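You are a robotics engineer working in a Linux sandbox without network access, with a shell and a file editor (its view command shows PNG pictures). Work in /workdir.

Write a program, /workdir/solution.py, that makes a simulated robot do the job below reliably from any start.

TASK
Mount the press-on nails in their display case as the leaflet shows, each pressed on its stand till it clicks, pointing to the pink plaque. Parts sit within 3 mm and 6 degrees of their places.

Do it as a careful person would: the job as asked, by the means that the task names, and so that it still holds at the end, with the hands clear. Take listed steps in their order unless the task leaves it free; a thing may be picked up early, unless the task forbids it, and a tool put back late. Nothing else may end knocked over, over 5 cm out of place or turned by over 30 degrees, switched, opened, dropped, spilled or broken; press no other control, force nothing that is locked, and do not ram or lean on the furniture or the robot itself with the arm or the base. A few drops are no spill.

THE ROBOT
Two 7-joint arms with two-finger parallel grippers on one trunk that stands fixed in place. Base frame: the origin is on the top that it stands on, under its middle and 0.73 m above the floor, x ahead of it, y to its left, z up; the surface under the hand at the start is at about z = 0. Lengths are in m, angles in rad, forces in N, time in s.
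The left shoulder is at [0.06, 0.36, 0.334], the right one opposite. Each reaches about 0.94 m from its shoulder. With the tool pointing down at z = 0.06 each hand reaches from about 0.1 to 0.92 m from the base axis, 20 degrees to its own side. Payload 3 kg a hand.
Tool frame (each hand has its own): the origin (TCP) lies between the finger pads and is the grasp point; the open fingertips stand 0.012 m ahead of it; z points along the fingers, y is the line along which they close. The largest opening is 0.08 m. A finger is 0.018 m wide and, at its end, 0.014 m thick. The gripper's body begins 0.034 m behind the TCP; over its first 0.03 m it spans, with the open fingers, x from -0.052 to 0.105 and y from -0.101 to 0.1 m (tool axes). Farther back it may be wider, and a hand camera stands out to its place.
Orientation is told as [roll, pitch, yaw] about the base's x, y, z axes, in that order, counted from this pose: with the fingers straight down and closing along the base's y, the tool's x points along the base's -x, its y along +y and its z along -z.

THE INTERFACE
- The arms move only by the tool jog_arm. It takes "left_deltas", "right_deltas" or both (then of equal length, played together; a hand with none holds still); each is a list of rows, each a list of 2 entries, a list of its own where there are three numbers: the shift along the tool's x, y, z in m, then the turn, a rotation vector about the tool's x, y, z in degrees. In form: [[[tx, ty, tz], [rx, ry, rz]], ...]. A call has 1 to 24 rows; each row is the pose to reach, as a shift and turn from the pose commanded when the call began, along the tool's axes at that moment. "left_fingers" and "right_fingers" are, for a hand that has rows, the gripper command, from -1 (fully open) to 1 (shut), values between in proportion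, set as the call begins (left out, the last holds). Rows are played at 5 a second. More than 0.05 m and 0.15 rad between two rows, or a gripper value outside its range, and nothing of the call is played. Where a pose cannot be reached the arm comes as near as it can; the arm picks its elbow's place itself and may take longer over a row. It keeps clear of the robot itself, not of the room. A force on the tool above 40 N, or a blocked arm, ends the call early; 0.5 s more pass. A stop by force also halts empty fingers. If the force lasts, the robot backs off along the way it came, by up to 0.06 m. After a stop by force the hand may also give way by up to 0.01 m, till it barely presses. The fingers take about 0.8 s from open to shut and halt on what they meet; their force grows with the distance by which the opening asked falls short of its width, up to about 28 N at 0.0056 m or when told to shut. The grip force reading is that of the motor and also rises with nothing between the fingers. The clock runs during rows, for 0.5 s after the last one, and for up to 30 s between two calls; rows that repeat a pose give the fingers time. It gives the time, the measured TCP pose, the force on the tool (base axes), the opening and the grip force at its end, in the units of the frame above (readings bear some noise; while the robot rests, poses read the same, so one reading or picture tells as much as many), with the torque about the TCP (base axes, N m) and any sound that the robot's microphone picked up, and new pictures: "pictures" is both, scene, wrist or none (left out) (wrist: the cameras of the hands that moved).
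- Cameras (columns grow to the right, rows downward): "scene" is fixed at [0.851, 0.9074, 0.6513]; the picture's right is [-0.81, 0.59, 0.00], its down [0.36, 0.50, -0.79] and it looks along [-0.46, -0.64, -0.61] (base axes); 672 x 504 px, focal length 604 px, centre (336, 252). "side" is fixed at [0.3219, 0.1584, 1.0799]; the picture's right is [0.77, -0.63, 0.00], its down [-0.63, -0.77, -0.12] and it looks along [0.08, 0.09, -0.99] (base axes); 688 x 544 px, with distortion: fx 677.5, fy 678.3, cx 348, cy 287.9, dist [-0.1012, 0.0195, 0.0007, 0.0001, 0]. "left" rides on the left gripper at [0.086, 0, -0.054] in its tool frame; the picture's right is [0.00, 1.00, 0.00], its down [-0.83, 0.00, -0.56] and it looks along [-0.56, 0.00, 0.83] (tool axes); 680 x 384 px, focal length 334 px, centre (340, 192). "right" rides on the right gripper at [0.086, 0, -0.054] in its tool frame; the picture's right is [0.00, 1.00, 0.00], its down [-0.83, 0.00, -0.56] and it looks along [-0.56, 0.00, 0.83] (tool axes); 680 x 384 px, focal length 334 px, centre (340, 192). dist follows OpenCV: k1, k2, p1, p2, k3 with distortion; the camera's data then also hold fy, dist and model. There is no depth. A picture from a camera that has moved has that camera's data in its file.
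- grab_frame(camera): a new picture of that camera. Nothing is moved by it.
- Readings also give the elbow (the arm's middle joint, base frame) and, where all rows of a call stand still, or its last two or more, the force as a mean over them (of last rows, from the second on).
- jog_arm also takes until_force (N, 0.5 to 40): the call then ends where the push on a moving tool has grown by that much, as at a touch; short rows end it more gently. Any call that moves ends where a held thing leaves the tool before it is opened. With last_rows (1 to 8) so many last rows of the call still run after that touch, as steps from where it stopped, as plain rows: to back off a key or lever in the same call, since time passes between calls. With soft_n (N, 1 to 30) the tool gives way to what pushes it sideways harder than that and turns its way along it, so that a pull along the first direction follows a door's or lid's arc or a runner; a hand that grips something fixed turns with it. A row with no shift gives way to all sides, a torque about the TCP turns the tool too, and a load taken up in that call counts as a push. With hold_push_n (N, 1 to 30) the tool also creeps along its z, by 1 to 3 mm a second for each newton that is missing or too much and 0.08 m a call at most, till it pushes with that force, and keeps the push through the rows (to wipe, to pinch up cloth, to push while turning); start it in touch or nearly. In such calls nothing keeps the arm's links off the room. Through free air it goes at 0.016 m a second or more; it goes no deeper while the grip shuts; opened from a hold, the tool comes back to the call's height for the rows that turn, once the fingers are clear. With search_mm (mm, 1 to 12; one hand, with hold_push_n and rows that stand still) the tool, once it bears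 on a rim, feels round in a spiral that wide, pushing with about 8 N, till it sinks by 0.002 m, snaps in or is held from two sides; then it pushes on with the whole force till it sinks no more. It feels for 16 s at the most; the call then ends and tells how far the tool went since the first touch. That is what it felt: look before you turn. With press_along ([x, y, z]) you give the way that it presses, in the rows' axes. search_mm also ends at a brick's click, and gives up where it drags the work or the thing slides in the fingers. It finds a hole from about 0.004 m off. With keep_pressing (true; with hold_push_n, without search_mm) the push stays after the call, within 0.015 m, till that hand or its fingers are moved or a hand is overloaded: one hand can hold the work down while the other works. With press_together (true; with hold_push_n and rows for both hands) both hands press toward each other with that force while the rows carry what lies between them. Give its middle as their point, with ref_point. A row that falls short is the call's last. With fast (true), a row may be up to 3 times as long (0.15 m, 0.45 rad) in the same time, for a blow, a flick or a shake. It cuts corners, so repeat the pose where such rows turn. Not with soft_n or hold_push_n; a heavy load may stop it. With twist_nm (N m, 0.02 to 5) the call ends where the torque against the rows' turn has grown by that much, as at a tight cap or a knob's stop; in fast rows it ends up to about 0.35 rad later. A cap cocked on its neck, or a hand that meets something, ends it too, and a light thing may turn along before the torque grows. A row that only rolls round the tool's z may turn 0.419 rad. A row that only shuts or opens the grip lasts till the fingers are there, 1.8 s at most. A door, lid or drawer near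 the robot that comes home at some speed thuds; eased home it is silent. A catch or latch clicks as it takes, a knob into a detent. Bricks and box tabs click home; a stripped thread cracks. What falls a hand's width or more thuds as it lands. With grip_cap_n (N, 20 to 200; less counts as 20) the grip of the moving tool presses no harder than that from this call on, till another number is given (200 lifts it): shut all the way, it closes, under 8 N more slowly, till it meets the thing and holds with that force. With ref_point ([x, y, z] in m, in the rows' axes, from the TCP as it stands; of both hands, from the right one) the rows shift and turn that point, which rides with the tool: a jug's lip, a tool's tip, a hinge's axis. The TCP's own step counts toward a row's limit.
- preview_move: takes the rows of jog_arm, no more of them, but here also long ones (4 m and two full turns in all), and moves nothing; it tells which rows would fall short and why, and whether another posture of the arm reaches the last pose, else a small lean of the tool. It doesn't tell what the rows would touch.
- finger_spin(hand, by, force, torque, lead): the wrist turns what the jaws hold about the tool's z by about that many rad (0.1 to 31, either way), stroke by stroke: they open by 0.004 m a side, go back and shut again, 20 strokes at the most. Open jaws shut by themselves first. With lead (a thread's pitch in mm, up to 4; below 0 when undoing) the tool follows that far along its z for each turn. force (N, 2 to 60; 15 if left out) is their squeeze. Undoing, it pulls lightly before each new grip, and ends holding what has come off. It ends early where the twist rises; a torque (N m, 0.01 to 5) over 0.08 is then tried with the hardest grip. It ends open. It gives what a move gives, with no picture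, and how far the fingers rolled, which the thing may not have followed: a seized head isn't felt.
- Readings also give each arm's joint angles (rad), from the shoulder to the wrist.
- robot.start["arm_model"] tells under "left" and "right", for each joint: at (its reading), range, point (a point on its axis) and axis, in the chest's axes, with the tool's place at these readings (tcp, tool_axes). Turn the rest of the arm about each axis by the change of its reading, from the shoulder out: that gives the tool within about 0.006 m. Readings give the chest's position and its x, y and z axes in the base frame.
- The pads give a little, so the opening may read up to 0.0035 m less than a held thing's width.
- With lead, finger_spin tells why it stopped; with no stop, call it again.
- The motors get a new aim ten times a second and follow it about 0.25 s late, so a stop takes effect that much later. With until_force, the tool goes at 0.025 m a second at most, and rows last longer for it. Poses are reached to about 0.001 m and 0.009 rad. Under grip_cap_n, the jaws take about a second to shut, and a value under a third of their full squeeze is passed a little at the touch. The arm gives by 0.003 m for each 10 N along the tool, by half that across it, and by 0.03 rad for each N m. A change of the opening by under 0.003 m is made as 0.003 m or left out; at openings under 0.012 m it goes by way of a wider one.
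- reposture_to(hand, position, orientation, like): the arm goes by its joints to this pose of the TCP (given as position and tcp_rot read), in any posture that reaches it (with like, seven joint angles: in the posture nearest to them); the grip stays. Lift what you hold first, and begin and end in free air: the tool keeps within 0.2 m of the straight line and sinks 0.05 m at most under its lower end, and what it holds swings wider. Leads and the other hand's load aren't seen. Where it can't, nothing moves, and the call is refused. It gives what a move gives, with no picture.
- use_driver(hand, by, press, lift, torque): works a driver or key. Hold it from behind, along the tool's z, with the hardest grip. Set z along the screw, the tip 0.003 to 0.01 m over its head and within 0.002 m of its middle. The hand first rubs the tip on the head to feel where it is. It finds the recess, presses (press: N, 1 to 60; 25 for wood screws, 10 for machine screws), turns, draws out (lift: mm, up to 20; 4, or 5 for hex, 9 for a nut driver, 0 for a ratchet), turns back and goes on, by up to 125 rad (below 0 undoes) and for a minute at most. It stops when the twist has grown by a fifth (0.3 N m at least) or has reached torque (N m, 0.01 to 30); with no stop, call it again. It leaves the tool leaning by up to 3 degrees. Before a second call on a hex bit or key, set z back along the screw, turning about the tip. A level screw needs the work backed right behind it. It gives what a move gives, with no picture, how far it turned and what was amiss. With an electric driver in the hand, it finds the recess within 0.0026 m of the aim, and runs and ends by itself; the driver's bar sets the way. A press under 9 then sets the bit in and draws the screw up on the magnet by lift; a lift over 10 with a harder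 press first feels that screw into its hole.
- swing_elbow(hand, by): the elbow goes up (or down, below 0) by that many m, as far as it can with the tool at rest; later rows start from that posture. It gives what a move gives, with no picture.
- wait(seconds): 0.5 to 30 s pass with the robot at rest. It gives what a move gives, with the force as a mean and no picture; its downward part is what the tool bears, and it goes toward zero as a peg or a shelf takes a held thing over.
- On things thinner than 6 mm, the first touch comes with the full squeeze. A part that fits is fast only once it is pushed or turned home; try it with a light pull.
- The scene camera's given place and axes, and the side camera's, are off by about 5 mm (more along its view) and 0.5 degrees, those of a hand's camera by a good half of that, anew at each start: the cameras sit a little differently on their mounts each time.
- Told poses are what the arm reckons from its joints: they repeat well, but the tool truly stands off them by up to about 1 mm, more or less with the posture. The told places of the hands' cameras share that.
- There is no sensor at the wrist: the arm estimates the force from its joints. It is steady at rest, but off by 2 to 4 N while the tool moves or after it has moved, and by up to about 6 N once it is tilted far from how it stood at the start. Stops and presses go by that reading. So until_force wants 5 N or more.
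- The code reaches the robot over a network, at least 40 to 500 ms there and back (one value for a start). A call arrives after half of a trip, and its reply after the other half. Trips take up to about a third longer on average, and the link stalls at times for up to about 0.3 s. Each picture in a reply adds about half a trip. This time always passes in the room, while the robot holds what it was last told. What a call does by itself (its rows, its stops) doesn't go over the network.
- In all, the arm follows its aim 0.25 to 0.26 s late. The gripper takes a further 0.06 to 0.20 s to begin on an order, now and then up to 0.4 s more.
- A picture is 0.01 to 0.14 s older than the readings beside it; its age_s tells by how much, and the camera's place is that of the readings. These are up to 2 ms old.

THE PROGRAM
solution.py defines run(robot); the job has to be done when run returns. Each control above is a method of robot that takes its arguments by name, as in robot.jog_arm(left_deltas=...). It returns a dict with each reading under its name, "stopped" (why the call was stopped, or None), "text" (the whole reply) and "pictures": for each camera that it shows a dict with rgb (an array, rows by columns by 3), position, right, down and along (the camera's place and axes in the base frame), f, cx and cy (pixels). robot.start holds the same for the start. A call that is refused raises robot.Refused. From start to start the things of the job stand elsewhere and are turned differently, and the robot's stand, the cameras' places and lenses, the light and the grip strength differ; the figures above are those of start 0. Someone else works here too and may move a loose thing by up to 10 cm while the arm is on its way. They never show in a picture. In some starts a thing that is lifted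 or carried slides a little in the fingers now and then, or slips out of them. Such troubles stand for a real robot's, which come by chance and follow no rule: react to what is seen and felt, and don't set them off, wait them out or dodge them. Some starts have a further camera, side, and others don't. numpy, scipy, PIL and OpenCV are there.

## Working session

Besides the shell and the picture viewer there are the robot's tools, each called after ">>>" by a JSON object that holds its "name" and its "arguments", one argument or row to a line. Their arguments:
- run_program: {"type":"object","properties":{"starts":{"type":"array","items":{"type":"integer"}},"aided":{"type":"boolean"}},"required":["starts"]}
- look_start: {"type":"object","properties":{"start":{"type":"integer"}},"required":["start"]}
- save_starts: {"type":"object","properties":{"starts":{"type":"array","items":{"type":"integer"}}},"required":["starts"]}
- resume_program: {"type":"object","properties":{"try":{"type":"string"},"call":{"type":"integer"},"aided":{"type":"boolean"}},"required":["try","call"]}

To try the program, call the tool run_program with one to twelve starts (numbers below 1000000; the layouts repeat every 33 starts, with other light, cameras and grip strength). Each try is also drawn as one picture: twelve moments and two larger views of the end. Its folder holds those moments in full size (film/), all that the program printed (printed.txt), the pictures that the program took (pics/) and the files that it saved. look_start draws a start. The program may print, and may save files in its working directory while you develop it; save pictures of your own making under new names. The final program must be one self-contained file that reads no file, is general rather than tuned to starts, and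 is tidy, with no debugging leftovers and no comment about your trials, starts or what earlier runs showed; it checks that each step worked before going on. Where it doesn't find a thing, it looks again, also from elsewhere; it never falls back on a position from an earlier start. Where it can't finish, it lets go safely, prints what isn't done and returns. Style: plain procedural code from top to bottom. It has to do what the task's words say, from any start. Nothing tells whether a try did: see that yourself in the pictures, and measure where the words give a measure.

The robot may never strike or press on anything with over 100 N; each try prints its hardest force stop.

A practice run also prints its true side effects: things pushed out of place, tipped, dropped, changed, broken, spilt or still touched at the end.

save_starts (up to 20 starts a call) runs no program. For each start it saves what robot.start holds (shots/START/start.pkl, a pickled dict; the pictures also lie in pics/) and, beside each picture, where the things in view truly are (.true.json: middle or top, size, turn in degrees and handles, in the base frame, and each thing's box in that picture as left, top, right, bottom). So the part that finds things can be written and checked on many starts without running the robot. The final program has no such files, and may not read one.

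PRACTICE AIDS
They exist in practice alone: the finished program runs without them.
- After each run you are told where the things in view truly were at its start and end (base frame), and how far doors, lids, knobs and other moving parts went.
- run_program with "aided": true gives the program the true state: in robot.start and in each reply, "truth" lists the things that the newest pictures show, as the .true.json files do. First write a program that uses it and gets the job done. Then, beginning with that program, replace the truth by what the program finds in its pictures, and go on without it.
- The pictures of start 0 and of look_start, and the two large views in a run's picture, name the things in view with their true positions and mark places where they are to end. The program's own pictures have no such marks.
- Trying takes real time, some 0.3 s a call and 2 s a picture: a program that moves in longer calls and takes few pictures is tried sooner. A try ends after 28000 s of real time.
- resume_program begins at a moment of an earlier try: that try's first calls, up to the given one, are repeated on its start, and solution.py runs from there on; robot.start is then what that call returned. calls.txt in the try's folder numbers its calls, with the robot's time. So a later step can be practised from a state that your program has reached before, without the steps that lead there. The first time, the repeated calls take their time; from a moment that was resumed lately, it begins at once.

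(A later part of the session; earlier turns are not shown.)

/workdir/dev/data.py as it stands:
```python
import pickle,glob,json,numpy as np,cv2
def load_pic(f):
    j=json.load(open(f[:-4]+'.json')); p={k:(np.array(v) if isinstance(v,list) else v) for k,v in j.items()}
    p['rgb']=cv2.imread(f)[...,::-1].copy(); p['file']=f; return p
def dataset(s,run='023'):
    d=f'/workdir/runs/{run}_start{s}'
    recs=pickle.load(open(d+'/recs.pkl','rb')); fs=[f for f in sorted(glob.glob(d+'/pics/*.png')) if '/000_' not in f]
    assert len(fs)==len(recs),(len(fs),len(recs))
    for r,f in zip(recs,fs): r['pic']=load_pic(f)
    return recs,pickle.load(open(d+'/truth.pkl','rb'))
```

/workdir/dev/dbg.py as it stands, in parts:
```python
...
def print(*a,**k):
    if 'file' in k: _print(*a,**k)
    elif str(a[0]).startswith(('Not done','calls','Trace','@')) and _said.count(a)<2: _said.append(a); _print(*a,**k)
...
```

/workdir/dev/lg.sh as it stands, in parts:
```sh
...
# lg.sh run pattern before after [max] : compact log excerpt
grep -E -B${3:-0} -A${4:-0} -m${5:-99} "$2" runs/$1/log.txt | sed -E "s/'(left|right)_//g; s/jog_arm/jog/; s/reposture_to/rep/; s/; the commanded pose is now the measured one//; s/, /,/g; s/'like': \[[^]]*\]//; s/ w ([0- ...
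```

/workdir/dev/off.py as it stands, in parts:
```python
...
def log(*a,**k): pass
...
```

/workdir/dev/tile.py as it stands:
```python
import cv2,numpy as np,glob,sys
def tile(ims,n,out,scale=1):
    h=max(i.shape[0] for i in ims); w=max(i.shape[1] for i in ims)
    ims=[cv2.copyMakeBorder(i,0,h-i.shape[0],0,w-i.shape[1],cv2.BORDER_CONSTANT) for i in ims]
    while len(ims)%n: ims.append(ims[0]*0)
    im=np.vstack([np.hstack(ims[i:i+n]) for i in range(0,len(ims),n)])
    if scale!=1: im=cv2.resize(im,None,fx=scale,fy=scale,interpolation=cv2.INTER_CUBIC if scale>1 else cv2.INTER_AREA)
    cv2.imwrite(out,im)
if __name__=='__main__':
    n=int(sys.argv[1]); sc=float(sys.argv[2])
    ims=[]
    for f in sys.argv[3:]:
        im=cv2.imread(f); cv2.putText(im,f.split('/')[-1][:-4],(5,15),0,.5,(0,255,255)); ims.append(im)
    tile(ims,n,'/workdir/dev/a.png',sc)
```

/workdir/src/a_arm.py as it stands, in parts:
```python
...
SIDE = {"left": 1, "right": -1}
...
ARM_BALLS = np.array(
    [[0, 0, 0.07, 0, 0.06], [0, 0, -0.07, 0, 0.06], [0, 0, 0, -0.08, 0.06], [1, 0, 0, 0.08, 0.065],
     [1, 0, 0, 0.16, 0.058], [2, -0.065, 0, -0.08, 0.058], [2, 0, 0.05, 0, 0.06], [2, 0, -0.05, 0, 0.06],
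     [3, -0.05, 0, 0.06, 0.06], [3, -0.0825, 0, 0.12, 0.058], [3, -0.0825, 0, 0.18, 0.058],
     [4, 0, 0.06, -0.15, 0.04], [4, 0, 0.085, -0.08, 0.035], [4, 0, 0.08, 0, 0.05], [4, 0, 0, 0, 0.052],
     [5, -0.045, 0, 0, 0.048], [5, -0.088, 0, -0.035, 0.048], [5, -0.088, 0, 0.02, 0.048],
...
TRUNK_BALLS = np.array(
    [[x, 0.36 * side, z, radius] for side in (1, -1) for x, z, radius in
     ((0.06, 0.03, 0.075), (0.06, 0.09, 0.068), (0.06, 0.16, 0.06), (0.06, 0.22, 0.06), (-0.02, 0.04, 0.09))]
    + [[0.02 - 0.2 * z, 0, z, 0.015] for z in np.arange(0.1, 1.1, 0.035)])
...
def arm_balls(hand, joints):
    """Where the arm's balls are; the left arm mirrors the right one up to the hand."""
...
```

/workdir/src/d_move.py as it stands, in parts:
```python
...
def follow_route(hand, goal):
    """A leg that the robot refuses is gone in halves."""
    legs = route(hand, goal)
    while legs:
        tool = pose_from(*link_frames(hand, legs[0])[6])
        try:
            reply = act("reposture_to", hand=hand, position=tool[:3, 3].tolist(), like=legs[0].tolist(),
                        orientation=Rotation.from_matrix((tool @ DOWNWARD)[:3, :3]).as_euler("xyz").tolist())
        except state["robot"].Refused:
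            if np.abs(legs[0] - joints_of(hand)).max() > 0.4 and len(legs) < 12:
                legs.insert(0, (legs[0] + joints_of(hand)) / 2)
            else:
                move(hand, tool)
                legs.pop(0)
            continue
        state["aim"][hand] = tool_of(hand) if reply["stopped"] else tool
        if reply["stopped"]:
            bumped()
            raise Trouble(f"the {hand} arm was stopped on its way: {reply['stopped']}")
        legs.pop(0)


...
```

```bash
cd /workdir; show(){ sed -n "$2p" runs/039_start$1/log.txt | grep -v -E "^# (fits|confirm|guesses)|picture" | sed -E "s/'(left|right)_//g; s/jog_arm/jog/; s/reposture_to/rep/; s/, /,/g; s/'like': \[[^]]*\]//; s/\{deltas': //; s/; the commanded pose.*//" | cut -c1-${W:-380}; echo; }; show 23 347,354; show 16 250,253; show 16 273,275; show 27 275,277; show 27 326,327; show 18 293,294; show 18 589,591; show 17 505,506; show 17 970,972
```

```text
177 rep r {'position': [0.253,0.356,0.148],} -> 321.0 [0.2532,0.355,0.1478] [-0.005,0.302,-1.59] F [0.4,-1.4,0.0] w 0.0161 [0.846,0.766,0.522,1.635,-0.464,0.565,-3.142] []
# in hand red agreement 0.85 0.86 moved [-0.0 -0.2 -0.3 mm 0.3 -0.0 -0.9 deg] | err -0.9 0.6 -0.1 yaw 0 tilt 1 true tilt 1
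179 jog r (5,[[-0.0174,-0.0006,0.0626],[0.2287,-0.3172,-0.702]]),'until_force': 12} -> 323.4 [0.2516,0.3571,0.1199] [-0.002,0.291,-1.576] F [1.1,-0.3,0.7] w 0.0161 [0.866,0.822,0.501,1.613,-0.49,0.546,-3.142] ["right hand out of reach,approached as far as the arm can: row 2 (row 2: the arm would meet the robot's body; short by 0.008 m and 0.0 rad)"]
# TROUBLE red nail the right hand fell short: out of reach

123 rep l {'position': [0.239,-0.318,0.135],} -> 246.6 [0.2391,-0.3184,0.134] [-0.026,-0.321,-2.859] F [-0.1,0.4,-1.1] w 0.0192 [0.487,1.091,1.044,1.501,-0.651,1.054,-1.293] []
124 rep {'position': [0.17,-0.323,0.115],} REFUSED it found no way there; nothing moved
125 jog l (5,[[-0.0577,-0.0138,0.0407],[4.7767,-6.9799,15.2818]])} -> 248.6 [0.1879,-0.3215,0.1201] [-0.01,-0.422,-3.07] F [-0.7,-1.1,0.7] w 0.0192 [0.508,1.19,1.112,1.485,-0.661,1.101,-1.452] ['left hand out of reach,approached as far as the arm can: row 4 (row 4: the arm would meet the other arm; short by 0.018 m and 0.07 rad)']
# TROUBLE stand in hole 5 the left hand fell short: out of reach

# after grip [0.6 1.3 0.5 mm -0.2 -0.0 -0.2 deg] 0.0108
138 jog r (4,[[0.0101,0.0,-0.0065],[0.0,0.0,0.0]])} -> 279.0 [0.1731,-0.3244,0.032] [-0.01,1.002,0.255] F [-0.9,0.3,-1.4] w 0.0108 [-1.396,1.264,1.061,2.744,-1.082,1.672,0.916] ["right hand out of reach,approached as far as the arm can: row 2 (row 2: the arm would meet the robot's body; short by 0.005 m and 0.0 rad)"]
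# TROUBLE stand in hole 5 the right hand fell short: out of reach

140 jog l (6,[[-0.0006,-0.0011,0.065],[0.072,0.0032,0.1455]]),'until_force': 12} -> 247.1 [0.2291,0.2567,0.0703] [0.004,0.003,-2.695] F [-0.1,-0.4,-1.4] w 0.011 [-1.768,-0.18,2.042,2.894,-2.354,-0.227,-0.045] ["stopped in row 5 (left hand): the arm was blocked (arm near the robot's body)
# TROUBLE stand in hole 5 the left hand fell short: stopped in row 5 (left hand): the arm was blocked (arm near the robot's body)

172 jog l (6,[[-0.0003,-0.0005,0.0652],[0.1387,0.0119,-0.0412]]),'until_force': 12} -> 284.0 [0.2294,0.2564,0.1113] [0.009,0.003,-2.438] F [-0.9,-0.7,0.0] w 0.011 [-0.876,-0.136,1.281,2.838,-2.759,-0.356,0.745] ["left hand out of reach,approached as far as the arm can: row 3 (row 3: the arm would meet the robot's body; short by 0.018 m and 0.0 rad)"]
# TROUBLE stand in hole 5 the left hand fell short: out of reach

152 jog r (5,[[0.0344,-0.0024,0.0422],[5.9609,21.5654,1.8621]])} -> 293.8 [0.1765,-0.3803,0.1131] [-0.166,1.086,-0.615] F [1.9,-3.3,-0.3] w 0.0112 [1.466,1.34,-1.311,2.763,0.895,1.991,-0.829] ["right hand out of reach,approached as far as the arm can: row 4 (row 4: the arm would meet the robot's body; short by 0.005 m and 0.035 rad)"]
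# TROUBLE stand in hole 5 the right hand fell short: out of reach

329 jog r (6,[[-0.0091,0.0008,0.0651],[0.1045,-0.0032,-1.0422]]),'until_force': 12} -> 582.7 [0.2889,-0.2656,0.0869] [0.005,0.148,-2.7] F [-0.2,-1.8,1.0] w 0.0128 [-1.796,-0.086,1.902,2.855,-2.318,-0.169,-1.134] ["stopped in row 6 (right hand): the arm was blocked (arm near the robot's body)
# TROUBLE blue nail the right hand fell short: stopped in row 6 (right hand): the arm was blocked (arm near the robot's body)

273 jog r (6,[[0.002,-0.0012,0.0012],[-0.2095,-0.0436,-0.2145]])} -> 548.2 [0.431,0.3413,0.0679] [0.218,0.002,-2.285] F [1.3,-0.5,-0.6] w 0.0141 [1.183,1.401,-0.182,0.466,-0.031,1.339,-2.843] ['right hand out of reach,approached as far as the arm can: row 1 (row 1: the arm is stretched; short by 0.004 m and 0.0 rad)']
# TROUBLE white nail the right hand fell short: out of reach

546 jog r (5,[[-0.0006,-0.0003,0.014],[-0.0376,0.0375,-0.3211]]),'until_force': 8} -> 1118.3 [0.4018,0.3675,0.0625] [0.004,0.0,2.414] F [0.7,-0.1,1.0] w 0.0112 [1.121,1.395,0.037,0.487,-0.035,1.265,-1.276] ['right hand out of reach,approached as far as the arm can: row 1 (row 1: the arm is stretched; short by 0.005 m and 0.0 rad)']
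# TROUBLE stand in hole 4 the right hand fell short: out of reach
```

```bash
cd /workdir/dev; cat off.py | head -30; cat > gp.py <<'E'
from off import *
import collections
bad=[];good=collections.defaultdict(list)
def pair(h,q):
    c=arm_balls(h,q[None])[0]; r=ARM_BALLS[:,4]
    d=np.linalg.norm(c[4:,None]-TRUNK_BALLS[:,:3],axis=-1)-r[4:,None]-TRUNK_BALLS[:,3]; i,j=np.unravel_index(d.argmin(),d.shape)
    e=np.linalg.norm(c[13:,None]-c[:5],axis=-1)-r[13:,None]-r[:5]; k,l=np.unravel_index(e.argmin(),e.shape)
    o=(np.linalg.norm((np.abs(c-(0.019,-0.36*SIDE[h],0.07))-(0.113,0.095,0.07)).clip(0),axis=-1)-r)+.013
    own='own' if (j<5)==(h=='left') else 'oth'
    return min((d.min(),f'b{i+4}-'+(f'{own}{j%5}' if j<10 else 'mast')),(e.min(),f'b{k+13}-b{l}'),(o.min(),f'b{o.argmin()}-foot'))
for f in sorted(glob.glob('/workdir/runs/03[0389]_start*/log.txt')+glob.glob('/workdir/runs/04*_start*/log.txt')):
    seen=set()
    for l in open(f):
        m=re.match(r'\d+ jog_arm (\w) .* w \S+ (\[[^\]]*\]) (.*)',l)
        if not m: continue
        h={'l':'left','r':'right'}[m[1]]; q=np.array(eval(m[2])); g,p=pair(h,q)
        if "robot's body" in m[3] or 'other arm' in m[3] or 'itself' in m[3]:
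            if (p,round(g,2)) not in seen: seen.add((p,round(g,2))); bad.append((p,round(g*1000),f.split('/')[3][1:3]+'_'+f.split('start')[1].split('/')[0],q[3:6].round(1).tolist()))
        elif g<.03: good[p].append(g)
for b in sorted(bad): print(*b,'| min ok %.0f'%(1000*min(good[b[0]],default=9)))
print({p:round(1000*min(v)) for p,v in sorted(good.items())})
E
python3 gp.py | head -50
```

```text
# offline harness: program pieces + dataset views
import sys,glob,pickle,re,ast,time; sys.path.insert(0,'/workdir/dev')
for f in sorted(glob.glob('/workdir/src/*.py')): exec(compile(open(f).read(),f,'exec'))
def log(*a,**k): pass
from data import *
from tile import tile
np.set_printoptions(suppress=True,linewidth=200,precision=2)
TRUE={'nail display base':'base','clear cover':'cover','leaflet':'leaflet','nail drying block':'rack'}
def true_things(T):
    out={}; k=0
    for t in T:
        n=TRUE.get(t['name']) or (t['name'].split()[0] if 'tip' in t['name'] else None)
        if t['name']=='nail stand': n='stand %d'%k; k+=1
        if n: out[n]=at(*t['centre'][:2],t['centre'][2] if n in NAILS else t['foot_top_z'][0],math.radians(t['yaw']))
    return out
REST={True:[-1.3,-.1,0,2.3,0,.95,-.8],False:[.15,-.95,0,2.85,0,1.25,-.6]}
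def setup(recs):
    near=recs[0]['near']; side=SIDE[near]
    state.update(near=near,along=np.array([1,side,0])/2**.5,inward=np.array([1,-side,0])/2**.5,mount={h:CAMERA for h in SIDE},things={},placed={},held=None,failed=[],home={}); state.update({'last seen':{},'askew':[],'setbacks':0,'mistaken':[],'fumbles':collections.Counter(),'free ribs':[],'clicked':False,'base arranged':False,'rng':np.random.default_rng(0)})
    state['table tint']={h:np.float32([.22,.03,4.8]) for h in SIDE}
def view_of(r):
    h=r['hand']; tool=pose_from(*r['pose']) if isinstance(r['pose'],tuple) else r['pose']
    state['reading']={h+'_position':tool[:3,3],h+'_tcp_rot':Rotation.from_matrix((tool@DOWNWARD)[:3,:3]).as_euler('xyz'),h+'_width':r['width'],OTHER[h]+'_joint angles':REST[OTHER[h]==state['near']]}
    v=make_view(r['pic'],h); v['tag']=r['tag']; v['hand']=h; return v
COL=dict(table=(200,170,255),white=(255,255,255),dark=(40,40,40),plaque=(255,0,255),cover=(150,150,100),gold=(0,200,255),wood=(20,70,140),red=(0,0,255),blue=(255,0,0),green=(0,160,0),purple=(160,0,130))
def tint_pic(v): return (sum(v['tints'][k][...,None]*np.float32(c) for k,c in COL.items())*(.5+.5*v['open'][...,None])).astype('uint8')
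def draw(v,items,box=None,z=1,gam=.7):
    im=(255*(v['rgb'][...,::-1]/255)**gam).astype('uint8')
    if box is None: box=(0,0,680,384)
    x0,y0,w,h=[int(b) for b in box]; im=cv2.copyMakeBorder(im,200,200,200,200,0)[y0+200:y0+200+h,x0+200:x0+200+w]
b13-b0 40 39_27 [2.9, -2.4, -0.2] | min ok 28
b13-b0 48 39_18 [2.9, -2.3, -0.2] | min ok 28
b14-mast 18 38_4 [2.6, -0.7, 0.8] | min ok 16
b16-b0 21 39_27 [2.8, -2.8, -0.4] | min ok 24
b16-b0 49 39_18 [2.8, -2.4, -0.2] | min ok 24
b20-foot 12 33_8 [2.3, 0.4, -0.1] | min ok 18
b20-oth2 45 39_16 [1.5, -0.7, 1.1] | min ok 9000
b20-oth2 66 38_15 [1.4, -1.2, 1.5] | min ok 9000
b23-b0 43 38_8 [2.8, -0.8, 1.8] | min ok 9000
b23-b1 44 39_18 [2.8, 0.9, 2.0] | min ok 9000
b23-own2 37 39_16 [2.7, -1.1, 1.7] | min ok 29
b24-oth3 50 38_9 [1.3, -1.1, 1.6] | min ok 9000
b28-foot 145 38_2 [2.0, -0.3, 1.1] | min ok 26
b28-oth2 73 39_26 [1.3, -1.4, 1.6] | min ok 9000
b28-oth3 78 38_9 [1.3, -1.3, 1.4] | min ok 9000
b29-foot 28 33_6 [1.9, -0.0, 0.5] | min ok 28
b29-oth2 32 39_23 [1.6, -0.5, 0.5] | min ok 9000
b30-foot 19 33_0 [2.1, 0.2, 0.5] | min ok 26
b33-foot 29 33_8 [2.1, 0.8, 0.5] | min ok 27
b35-foot 68 39_26 [1.3, -1.1, 1.4] | min ok 29Traceback (most recent call last):
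  File "/workdir/dev/gp.py", line 21, in <module>
    print({p:round(1000*min(v)) for p,v in sorted(good.items())})
                        ~~~^^^
ValueError: min() iterable argument is empty
```

```bash
cd /workdir/dev; cat k6.py; cat k4.py | head -20; cat st.py
```

```text
# offline: walk through the job with the planner only
from k4 import *
def log(*a,**k):
    if a[0].startswith(('make way','base ')): out.append('<'+' '.join(str(x) for x in a)+'>')
def slide(plan):
    state['things'].update(moved_to(plan['name'],plan['goal'])); out.append('SLIDE %s %s%.1f'%(plan['name'],plan['hand'][0],plan['cost']))
def pick(plan):
    n=plan['name']; th=state['things']; out.append('%s%s%.1f'%(n[0].upper(),plan['hand'][0],plan['cost']))
    if n in NAILS and is_on_rib(th[n]): rib=inverse(th['rack'])@th[n]; state['free ribs'].append(rib); state['rib way']=rib[:3,1]
    state['held']=dict(plan,misses=0); return True
def set_down(goals): h=state['held']; state['things'][h['name']]=h['goal']; state['held']=None; out.append('down')
def install(name,place): state['placed'][name]=place; state['held']=None; note('base',state['things']['base'])
look=check_hold=lambda *a:None
import off
for k in 'log slide pick set_down install look check_hold'.split(): setattr(off,k,globals()[k])
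if __name__=='__main__':
  for s in map(int,sys.argv[1:]):
    th=layout(s); state['things']=th; state['home']=dict(th); out=[]; t0=time.time(); arrange_base()
    try:
        for _ in range(40):
            if not steps_left(): break
            work_on(*steps_left()[0][1:])
    except Trouble as e: out.append('!!! '+str(e))
    print(s,state['near'][0],*out,'%.0fs'%(time.time()-t0),flush=True)
from off import *
from lay import truth
import os; os.chdir('/workdir')
def layout(s):
    st=pickle.load(open(f'shots/{s}/start.pkl','rb')); near='left' if st['left_position'][1]+st['right_position'][1]>0 else 'right'
    setup([dict(near=near)]); th=true_things(truth(s))
    if 'rack' not in th and 'green' in th: th['rack']=at(z=-th['green'][2,3])@th['green']@at(0,0.052)
    for n in NAILS:
        if n in th: th[n][2,3]=ON_RIB
    return th
def f(p): return '%s%.1f'%(p[1][0],p[0]) if len(p)>1 else '----'
if __name__=='__main__':
  for s in range(int(sys.argv[1]),33,2):
    th=layout(s); out=[]; t0=time.time(); base=th['base']; st=[n for n in th if 'stand' in n]
    pl=solids(without(th,*st))
    out+=['%.1f'%min(e+cheapest(h,alike('stand',th[n]),hold,solids(without(th,n)),w)[0] for h in SIDE for e,hold,w in holds(n)) for n in st]+['|']
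    for k in range(5):
        out.append('%.1f'%min(e+cheapest(h,alike('stand',base@seat(k)),hold,pl,.018)[0] for h in SIDE for e,hold,w in holds('stand')))
    th=without(th,*st); th.update({'stand %d'%k:base@seat(k) for k in range(5)}); out.append('|')
    for n in NAILS:
# restore the whole state of a logged run at picture k (1-based)
from rv import *
import off
def restore(name,k):
    r=Run(name); rec=r.recs[k-1]; setup([rec]); state.update(pickle.loads(pickle.dumps({x:rec[x] for x in rec if x not in('n','hand','truth')})))
    state.setdefault('askew',[]); state.setdefault('setbacks',0); state.setdefault('mistaken',[]); state.setdefault('fumbles',collections.Counter()); return r
def refind(r,name,ks,radius=.2):
    st=dict(state); vs=[r.view(k-1) for k in ks]; state.update(st); find(name,vs,state['last seen'][name][:3,3]*(1,1,0),radius); return vs
def loud():
    def log(*a,**k): print('  #',*a)
    off.log=log
```

```bash
cd /workdir; wc -l src/*.py; ls dev | head -80
```

```text
  204 src/a_arm.py
  149 src/b_things.py
  253 src/c_plan.py
  187 src/d_move.py
  234 src/e_see.py
  312 src/f_find.py
  402 src/g_job.py
 1741 total
a.png
b.png
build.py
col.py
data.py
dbg.py
ed.py
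ev.sh
exp2.py
exp_flip.py
exp_gap.py
exp_hand.py
exp_ins.py
exp_nail.py
exp_ref.py
exp_resume.py
exp_skip.py
exp_snap.py
exp_survey.py
fake.py
g1.py
g2.py
g3.py
g4.py
g5.py
g6.py
g7.py
g8.py
g9.py
gp.py
h1.py
h10.py
h11.py
h12.py
h2.py
h3.py
h4.py
h5.py
h6.py
h7.py
h8.py
h9.py
k1.py
k2.py
k3.py
k4.py
k5.py
k6.py
k7.py
kin.py
lay.png
lay.py
leafs.py
lg.sh
lib0.py
lib1.py
m0.png
m12.png
m18.png
m24.png
m30.png
m6.png
mont.py
mont2.py
off.py
ortho.py
ov.py
pa.py
plot.py
pole.py
probe.py
ps.py
ps2.py
pv.py
rv.py
s0.png
s12.png
s24.png
sf.py
sn.py
```

```bash
cd /workdir; cat src/g_job.py
```

```text
# ---------------------------------------------------------------- handling things

def squeeze_for(name):
    """The opening to ask for: on a nail just enough for the full grip, so that the fingers can't snap shut over it."""
    return width_across(name) - 0.007 if name in NAILS else 0


def grip(plan):
    """Close the fingers on a thing as planned; tells whether it lay where the plan has it."""
    name, hand, hold, things = plan["name"], plan["hand"], plan["hold"], state["things"]
    log("plan", name, hand, "cost %.1f" % plan["cost"], "lean %.2f" % math.asin((plan["pose"] @ hold)[2, 0]))
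    things[name] = plan["pose"]
    state["fumbles"][name] += 1
    learn_camera(hand)
    travel(hand, plan["joints"])
    set_fingers(hand, plan["opening"])
    views = [look(hand)]
    tool = confirm(name, views) @ hold
    if difference(tool, plan["pose"] @ hold) > 0.015:
        return False
    move(hand, at(z=0.06) @ tool, at(z=0.035 if name in (*STANDS, "cover") else 0.02) @ tool, until_force=12)
    pose = confirm(name, views + [look(hand)])
    if difference(pose @ hold, tool) > 0.008:
        return False
    tool = pose @ hold
    if plan["rough"] or name in NAILS and not is_on_rib(pose):
        move(hand, at(z=0.008) @ tool, step=0.005, until_force=12)
        if not touch_down(hand, 0.018):
            raise Trouble(f"there is nothing under the {name}")
    else:
        move(hand, at(z=0.015) @ tool, tool, step=0.005, until_force=12)
        if name in NAILS:
            home_in(hand, tool, 0.0008, 0.00025)
    log("before grip", between(tool_of(hand), tool))
    if plan["opening"]:
        set_fingers(hand, squeeze_for(name))
        log("after grip", between(tool_of(hand), tool), width_of(hand))
        if width_of(hand) < 0.003 if plan["rough"] else not -0.0045 < width_of(hand) - width_across(name) < 0.002:
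            set_fingers(hand, plan["opening"])
            forget(name)
            raise Trouble(f"the fingers didn't get the {name}")
    state["fumbles"][name] = 0
    return True


def pick(plan, tries=0):
    """Take a thing up, for so many tries at its place in the base; tells whether it is in the hand."""
    name, hand, things = plan["name"], plan["hand"], state["things"]
    if not grip(plan):
        return False
    if name in NAILS and is_on_rib(things[name]):
        rib = inverse(things["rack"]) @ things[name]
        state["free ribs"].append(rib)
        state["rib way"] = rib[:3, 1]
    hold = inverse(things[name]) @ tool_of(hand)
    hold = hold @ at(y=inverse(hold)[1, 3])
    state["held"] = {"hand": hand, "name": name, "opening": plan["opening"], "hold": hold, "as taken": hold,
                     "rest": things[name], "tries": tries, "asked": squeeze_for(name), "width": width_of(hand)}
    aim = state["aim"][hand]
    move(hand, at(z=0.012) @ aim, step=0.004)
    jog(hand, HOVER @ aim)
    return True


def carry(goals):
    """Bring the held thing above the handiest of some goals, and give that goal."""
    held = state["held"]
    planes = obstacles(held["name"], goals[0], state["things"])
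    cost, joints, goal = cheapest(held["hand"], goals, held["hold"], planes, held["opening"] - 0.002)
    log("carry cost %.1f" % cost)
    if joints is None:
        held["tries"] = 0
        raise Trouble(f"the place for the {held['name']} is out of reach")
    travel(held["hand"], joints)
    return goal


def let_go(hand):
    state["held"] = None
    set_fingers(hand, min(width_of(hand) + 0.008, 0.08))
    move(hand, at(z=0.02) @ state["aim"][hand], step=0.005)
    jog(hand, at(z=0.07) @ state["aim"][hand])


def table_goals(name, posture, turns=12):
    """Poses in which a thing can be left on the table in some posture."""
    return [goal for spot in free_spots(name, 0.14 if name == "cover" else 0.07)
            for goal in turned(spot @ grounded(name, posture), turns)]


def set_down(goals=None):
    """Leave the held thing on the table, as it was taken if no goals are given, and look at it anew."""
    held = state["held"]
    hand, name = held["hand"], held["name"]
    goal = carry(goals or table_goals(name, held["rest"]))
    move(hand, at(z=0.05) @ goal @ held["hold"], until_force=12)
    if not touch_down(hand, 0.028):
        touch_down(hand, 0.03)
    state["things"][name] = goal
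    state["held"] = None
    forget(name)
    let_go(hand)


def hand_over():
    """Pass the held nail to the other hand, which takes it from its top side."""
    held = state["held"]
    hand, other, name = held["hand"], OTHER[held["hand"]], held["name"]
    giving, waiting, ends = plan_meeting(hand, name, held["hold"])
    set_fingers(other, 0.042)
    travel(hand, giving)
    follow_route(other, waiting)
    check_hold(look(hand))
    tool = state["things"][name] @ ends
    try:
        move(other, tool @ at(z=-0.03), tool, step=0.01, until_force=12)
        set_fingers(other, 0.0256)
        log("hand over", between(tool_of(other), tool), width_of(other))
        if not 0.0263 < width_of(other) < 0.03:
            raise Trouble(f"the {other} hand didn't get the {name} nail")
        state["held"] = dict(held, hand=other, hold=ends, opening=0.042, rest=np.eye(4), asked=0.0256, width=width_of(other))
    finally:
        empty = OTHER[state["held"]["hand"]] if state["held"] else other
        set_fingers(empty, width_of(empty) + 0.012)
        jog(empty, state["aim"][empty] @ at(z=-0.09))


def fetch(name):
    """Get a fallen thing out of a tight spot into the open: a nail is dragged, a stand is taken by any grip."""
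    things, state["fumbles"][name] = state["things"], 0
    choices = [[pose] for pose in drags(name)[:18:3]] if name in NAILS else [table_goals(name, things[name])]
    plans = (plan_transfer(name, goals, things, rough=True) for goals in choices if has_fallen(name))
    plan = next((plan for plan in plans if plan["cost"] < np.inf), None)
    if plan is None:
        raise Trouble(f"the {name} is out of reach")
    if name in NAILS:
        slide(plan)
    elif pick(plan):
        set_down()


def set_upright(name):
    """Turn a fallen nail over between the hands, or raise a fallen stand so far that it tips onto its foot when let go."""
    goals = table_goals(name, at(pitch=0.42) if name in STANDS else state["things"][name])
    plan = plan_transfer(name, goals, state["things"])
    if (plan["cost"] > 9 and make_way(name, goals, plan["cost"])) or not pick(plan):
        return
    if name in NAILS:
        hand_over()
    set_down(goals if name in STANDS else None)


def slide(plan):
    """Slide the base or the rack over the table in the fingers, or a nail under them."""
    name, hand = plan["name"], plan["hand"]
    if not grip(plan):
        return
    change, before = plan["goal"] @ inverse(state["things"][name]), tool_of(hand)
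    start = at(z=-0.001 * (name in NAILS)) @ state["aim"][hand]
    end = pose_from((*(change @ start)[:2, 3], start[2, 3]), turn(2, yaw_of(change)) @ start[:3, :3])
    jog(hand, start, end, step=0.007, until_force=15)
    state["things"].update(moved_to(name, tool_of(hand) @ inverse(before) @ state["things"][name]))
    if name in NAILS:
        forget(name)
    else:
        let_go(hand)


def make_way(name, goals, cost):
    """Move the cover, the rack or the thing itself, if that makes its way to the goals easier; tells whether it did."""
    things, best, limit = state["things"], None, min(cost, 30)
    changes = [(name, table_goals(name, things[name], 1 if len(alike(name, things[name])) > 2 else 6))]
    if name != "cover" and plan_transfer(name, goals, without(things, "cover"), limit - 1)["cost"] < limit:
        changes.insert(0, ("cover", table_goals("cover", things["cover"])))
    if name in NAILS and is_on_rib(things[name]) and state["free ribs"]:
        changes.insert(0, ("rack", small_shifts("rack")))
    for mover, poses in changes:
        handling, weight = 3 if mover in NAILS else 1, 1 if mover == name else 1 / 3
        for pose in poses:
            after = plan_transfer(name, goals, moved_to(mover, pose), limit - handling)["cost"] + handling
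            if after < limit:
                plan = plan_transfer(mover, alike(mover, pose), things, (limit - after) / weight)
                if plan["cost"] < np.inf:
                    best, limit = plan, after + weight * plan["cost"]
    log("make way", name, "%.1f -> %.1f" % (cost, limit), best and best["name"])
    if best is None and cost < np.inf:
        return False
    if best is None:
        fetch(name)
    elif best["name"] == "rack":
        slide(best)
    elif pick(best):
        set_down(alike(best["name"], best["goal"]))
    return True


def arrange_base():
    """Slide the empty base a little if that makes its holes much easier to reach."""
    def toil(base, limit):
        things = {**without(state["things"], "cover", *STANDS), "base": base}
        things.update({name: base @ seat(index) for index, name in enumerate(STANDS)})
        total = 0
        for name in ("red", "green", "blue", "purple", "white"):
            goal = base @ place_of(name)
            planes = obstacles(name, goal, things)
            place_only = min(extra + reach(hand, goal @ hold, planes, opening - 0.002)[0]
                             for extra, hold, opening in holds(name, goal, planes) for hand in SIDE)
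            total += min(plan_transfer(name, [goal], things, 7)["cost"], 7 + min(place_only, 20))
            if total > limit:
                break
        return total

    things = state["things"]
    best, limit = None, toil(things["base"], np.inf) - 5
    log("base awkwardness %.1f" % (limit + 5))
    for pose in small_shifts("base") if limit > 12 else []:
        after = toil(pose, limit)
        if after < limit:
            plan = plan_transfer("base", [pose], things, 3 * (limit - after))
            if plan["cost"] < np.inf:
                best, limit = plan, after + plan["cost"] / 3
    log("base then %.1f" % limit, best is not None)
    if best:
        slide(best)
    state["base arranged"] = not best or difference(things["base"], best["goal"]) < 0.01


# ---------------------------------------------------------------- the job

def line_up(name, place):
    """Bring the held part just above its place; gives the place and the tool's pose for it."""
    held, things = state["held"], state["things"]
    hand = held["hand"]
    goal = carry(alike(name, things["base"] @ place))
    place, planned = inverse(things["base"]) @ goal, goal @ held["hold"]
    views = [look(hand)]
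    check_hold(views[0])
    tool = confirm("base", views) @ place @ held["hold"]
    if difference(tool, planned) > 0.02:
        raise Trouble("the base or the hold isn't as planned")
    move(hand, at(z=0.07) @ tool, at(z=0.058 if name == "cover" else 0.025) @ tool, until_force=12)
    views.append(look(hand))
    check_hold(views[1])
    tool = confirm("base", views) @ place @ held["hold"]
    if name == "cover":
        move(hand, at(z=0.055) @ tool, at(z=0.016) @ tool, step=0.005, until_force=8)
    move(hand, at(z=0.017) @ tool, at(z=0.0105) @ tool, step=0.004, until_force=8)
    home_in(hand, at(z=0.0105) @ tool, 0.0004, 0.0004)
    return place, tool


def sink_in(hand, tool):
    """Lower a stand into its hole or the cover over the insert; where it lands on the edge, try a little aside."""
    above = state["aim"][hand]
    shifts = sorted(itertools.product(range(-4, 5), (-1, 0, 1)), key=lambda shift: math.hypot(0.6 * shift[0], shift[1]))
    for shift in shifts[:19 if is_held("cover") else 11]:
        if any(shift):
            aside = at(*turn(2, yaw_of(tool)) @ (*shift, 0) * 0.001) @ above
            move(hand, above, at(z=0.003) @ aside, aside, step=0.003)
        touch_down(hand, 0.0145, 5)
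        log("lowered", shift, between(tool_of(hand), tool))
        if tool_of(hand)[2, 3] < tool[2, 3] + 0.0032:
            return
    state["held"]["tries"] -= 1
    raise Trouble(f"the {state['held']['name']} doesn't go in")


def press_on(hand, tool):
    """Press the held nail onto its stand, harder and harder, till it clicks; the arm's sideways give is made up for."""
    touch_down(hand, 0.016, 5)
    touching = aim = state["aim"][hand]
    width, height = width_of(hand), tool_of(hand)[2, 3]
    while not state["clicked"] and state["reading"][hand + "_wrist_force"][2] < 31 and aim[2, 3] > touching[2, 3] - 0.025:
        aim = at(*0.5 * (tool - tool_of(hand))[:2, 3], -0.0022) @ aim
        stopped = jog(hand, aim)["stopped"]
        log("press", between(tool_of(hand), tool), state["reading"][hand + "_wrist_force"], state["clicked"])
        if stopped or abs(width_of(hand) - width) > 0.0004 or tool_of(hand)[2, 3] < height - 0.003:
            break
    jog(hand, pose_from(tool_of(hand)[:3, 3], touching[:3, :3]))
    if not state["clicked"]:
        state["held"]["tries"] = 0
        raise Trouble(f"the {state['held']['name']} nail didn't click")


def install(name, place):
    """Put the held part in its place."""
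    hand = state["held"]["hand"]
    place, tool = line_up(name, place)
    state["clicked"] = False
    if name in NAILS:
        press_on(hand, tool)
    else:
        sink_in(hand, tool)
    state["placed"][name] = place
    let_go(hand)
    note("base", state["things"]["base"])
    views = [look(hand)]
    confirm("base", views)
    check_placed(name, views)
    state["inspected"] &= name != NAILS[-1]


def steps_left():
    """The leaflet's steps that aren't done: what each is called, the parts that would do, and their place."""
    loose = [name for name in STANDS if name not in state["placed"]]
    return ([(f"stand in hole {index + 1}", loose, seat(index)) for index in range(5) if stand_in(index) is None]
            + [(name + " nail" * (name in NAILS), [name], place_of(name))
               for name in (*NAILS, "cover") if name not in state["placed"]])


def work_on(names, place):
    """Do the next thing that brings one of these parts to a place in the base."""
    things, held = state["things"], state["held"]
    goals = alike(names[0], things["base"] @ place)
    if held:
        if held["name"] in names and held["tries"] > 0:
            install(held["name"], place)
        else:
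            set_down()
        return
    fallen = [name for name in names if not is_upright(things[name]) or has_fallen(name) and state["fumbles"][name] > 2]
    names = [name for name in names if name not in fallen]
    if fallen and (not names or state["setbacks"] < 5):
        (fetch if state["fumbles"][fallen[0]] > 2 else set_upright)(fallen[0])
        return
    plan = {"cost": np.inf}
    for name in sorted(names, key=lambda name: apart(things[name], goals[0])):
        plan = min(plan, plan_transfer(name, goals, things, plan["cost"] - 0.5), key=lambda option: option["cost"])
    if plan["cost"] > 5 and make_way(plan.get("name", names[0]), goals, plan["cost"]):
        return
    pick(plan, 3)


def back_off():
    """Bring the hands up into free air."""
    for hand in SIDE:
        rise(hand, 0.16 if is_held("cover") else 0.12)


def begin(robot):
    """The hands start over the work, so the wall is on the side away from them."""
    side = 1 if robot.start["left_position"][1] + robot.start["right_position"][1] > 0 else -1
    state.update({"robot": robot, "reading": dict(robot.start), "near": "left" if side > 0 else "right",
                  "along": np.array([1, side, 0]) / math.sqrt(2), "inward": np.array([1, -side, 0]) / math.sqrt(2),
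                  "things": {}, "last seen": {}, "home": {}, "placed": {}, "held": None, "clicked": False,
                  "askew": [], "fumbles": collections.Counter(), "mistaken": [], "setbacks": 0, "free ribs": [], "base arranged": False, "inspected": True, "failed": [], "rng": np.random.default_rng(0),
                  "mount": {hand: CAMERA for hand in SIDE}, "calibrated": set(),
                  "table tint": {hand: np.float32([0.22, 0.03, 4.8]) for hand in SIDE}})
    state["aim"] = {hand: tool_of(hand) for hand in SIDE}


def finish():
    """Leave the hands empty and clear of everything."""
    try:
        back_off()
        if state["held"]:
            set_down()
    except Trouble as trouble:
        print(trouble)
    if state["held"]:
        hand = state["held"]["hand"]
        state["held"] = None
        while tool_of(hand)[2, 3] > 0.02 and not jog(hand, at(z=-0.03) @ state["aim"][hand], step=0.002, until_force=6)["stopped"]:
            pass
        set_fingers(hand, min(width_of(hand) + 0.008, 0.08))
    for hand in SIDE:
        rise(hand, 0.2)


def run(robot):
    begin(robot)
    for hand in SIDE:
        rise(hand, 0.34)
    effort = {}
    while steps_left():
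        step, names, place = steps_left()[0]
        if step not in effort:
            state["setbacks"] = 0
        effort[step] = effort.get(step, 0) + 1
        if effort[step] > 40:
            break
        try:
            back_off()
            find_missing()
            if not state["base arranged"]:
                arrange_base()
            elif state["placed"] and not state["inspected"] and not state["held"]:
                inspect_base()
            else:
                work_on(names, place)
        except Trouble as trouble:
            print(f"{step}: {trouble}")
            log("TROUBLE", step, trouble)
            state["setbacks"] += 1
            if state["held"]:
                state["held"]["tries"] -= 1
            effort[step] += 9 if str(trouble).startswith("can't find") else 1
    finish()
    if steps_left():
        print("Not done: " + ", ".join(step for step, _, _ in steps_left()))
```

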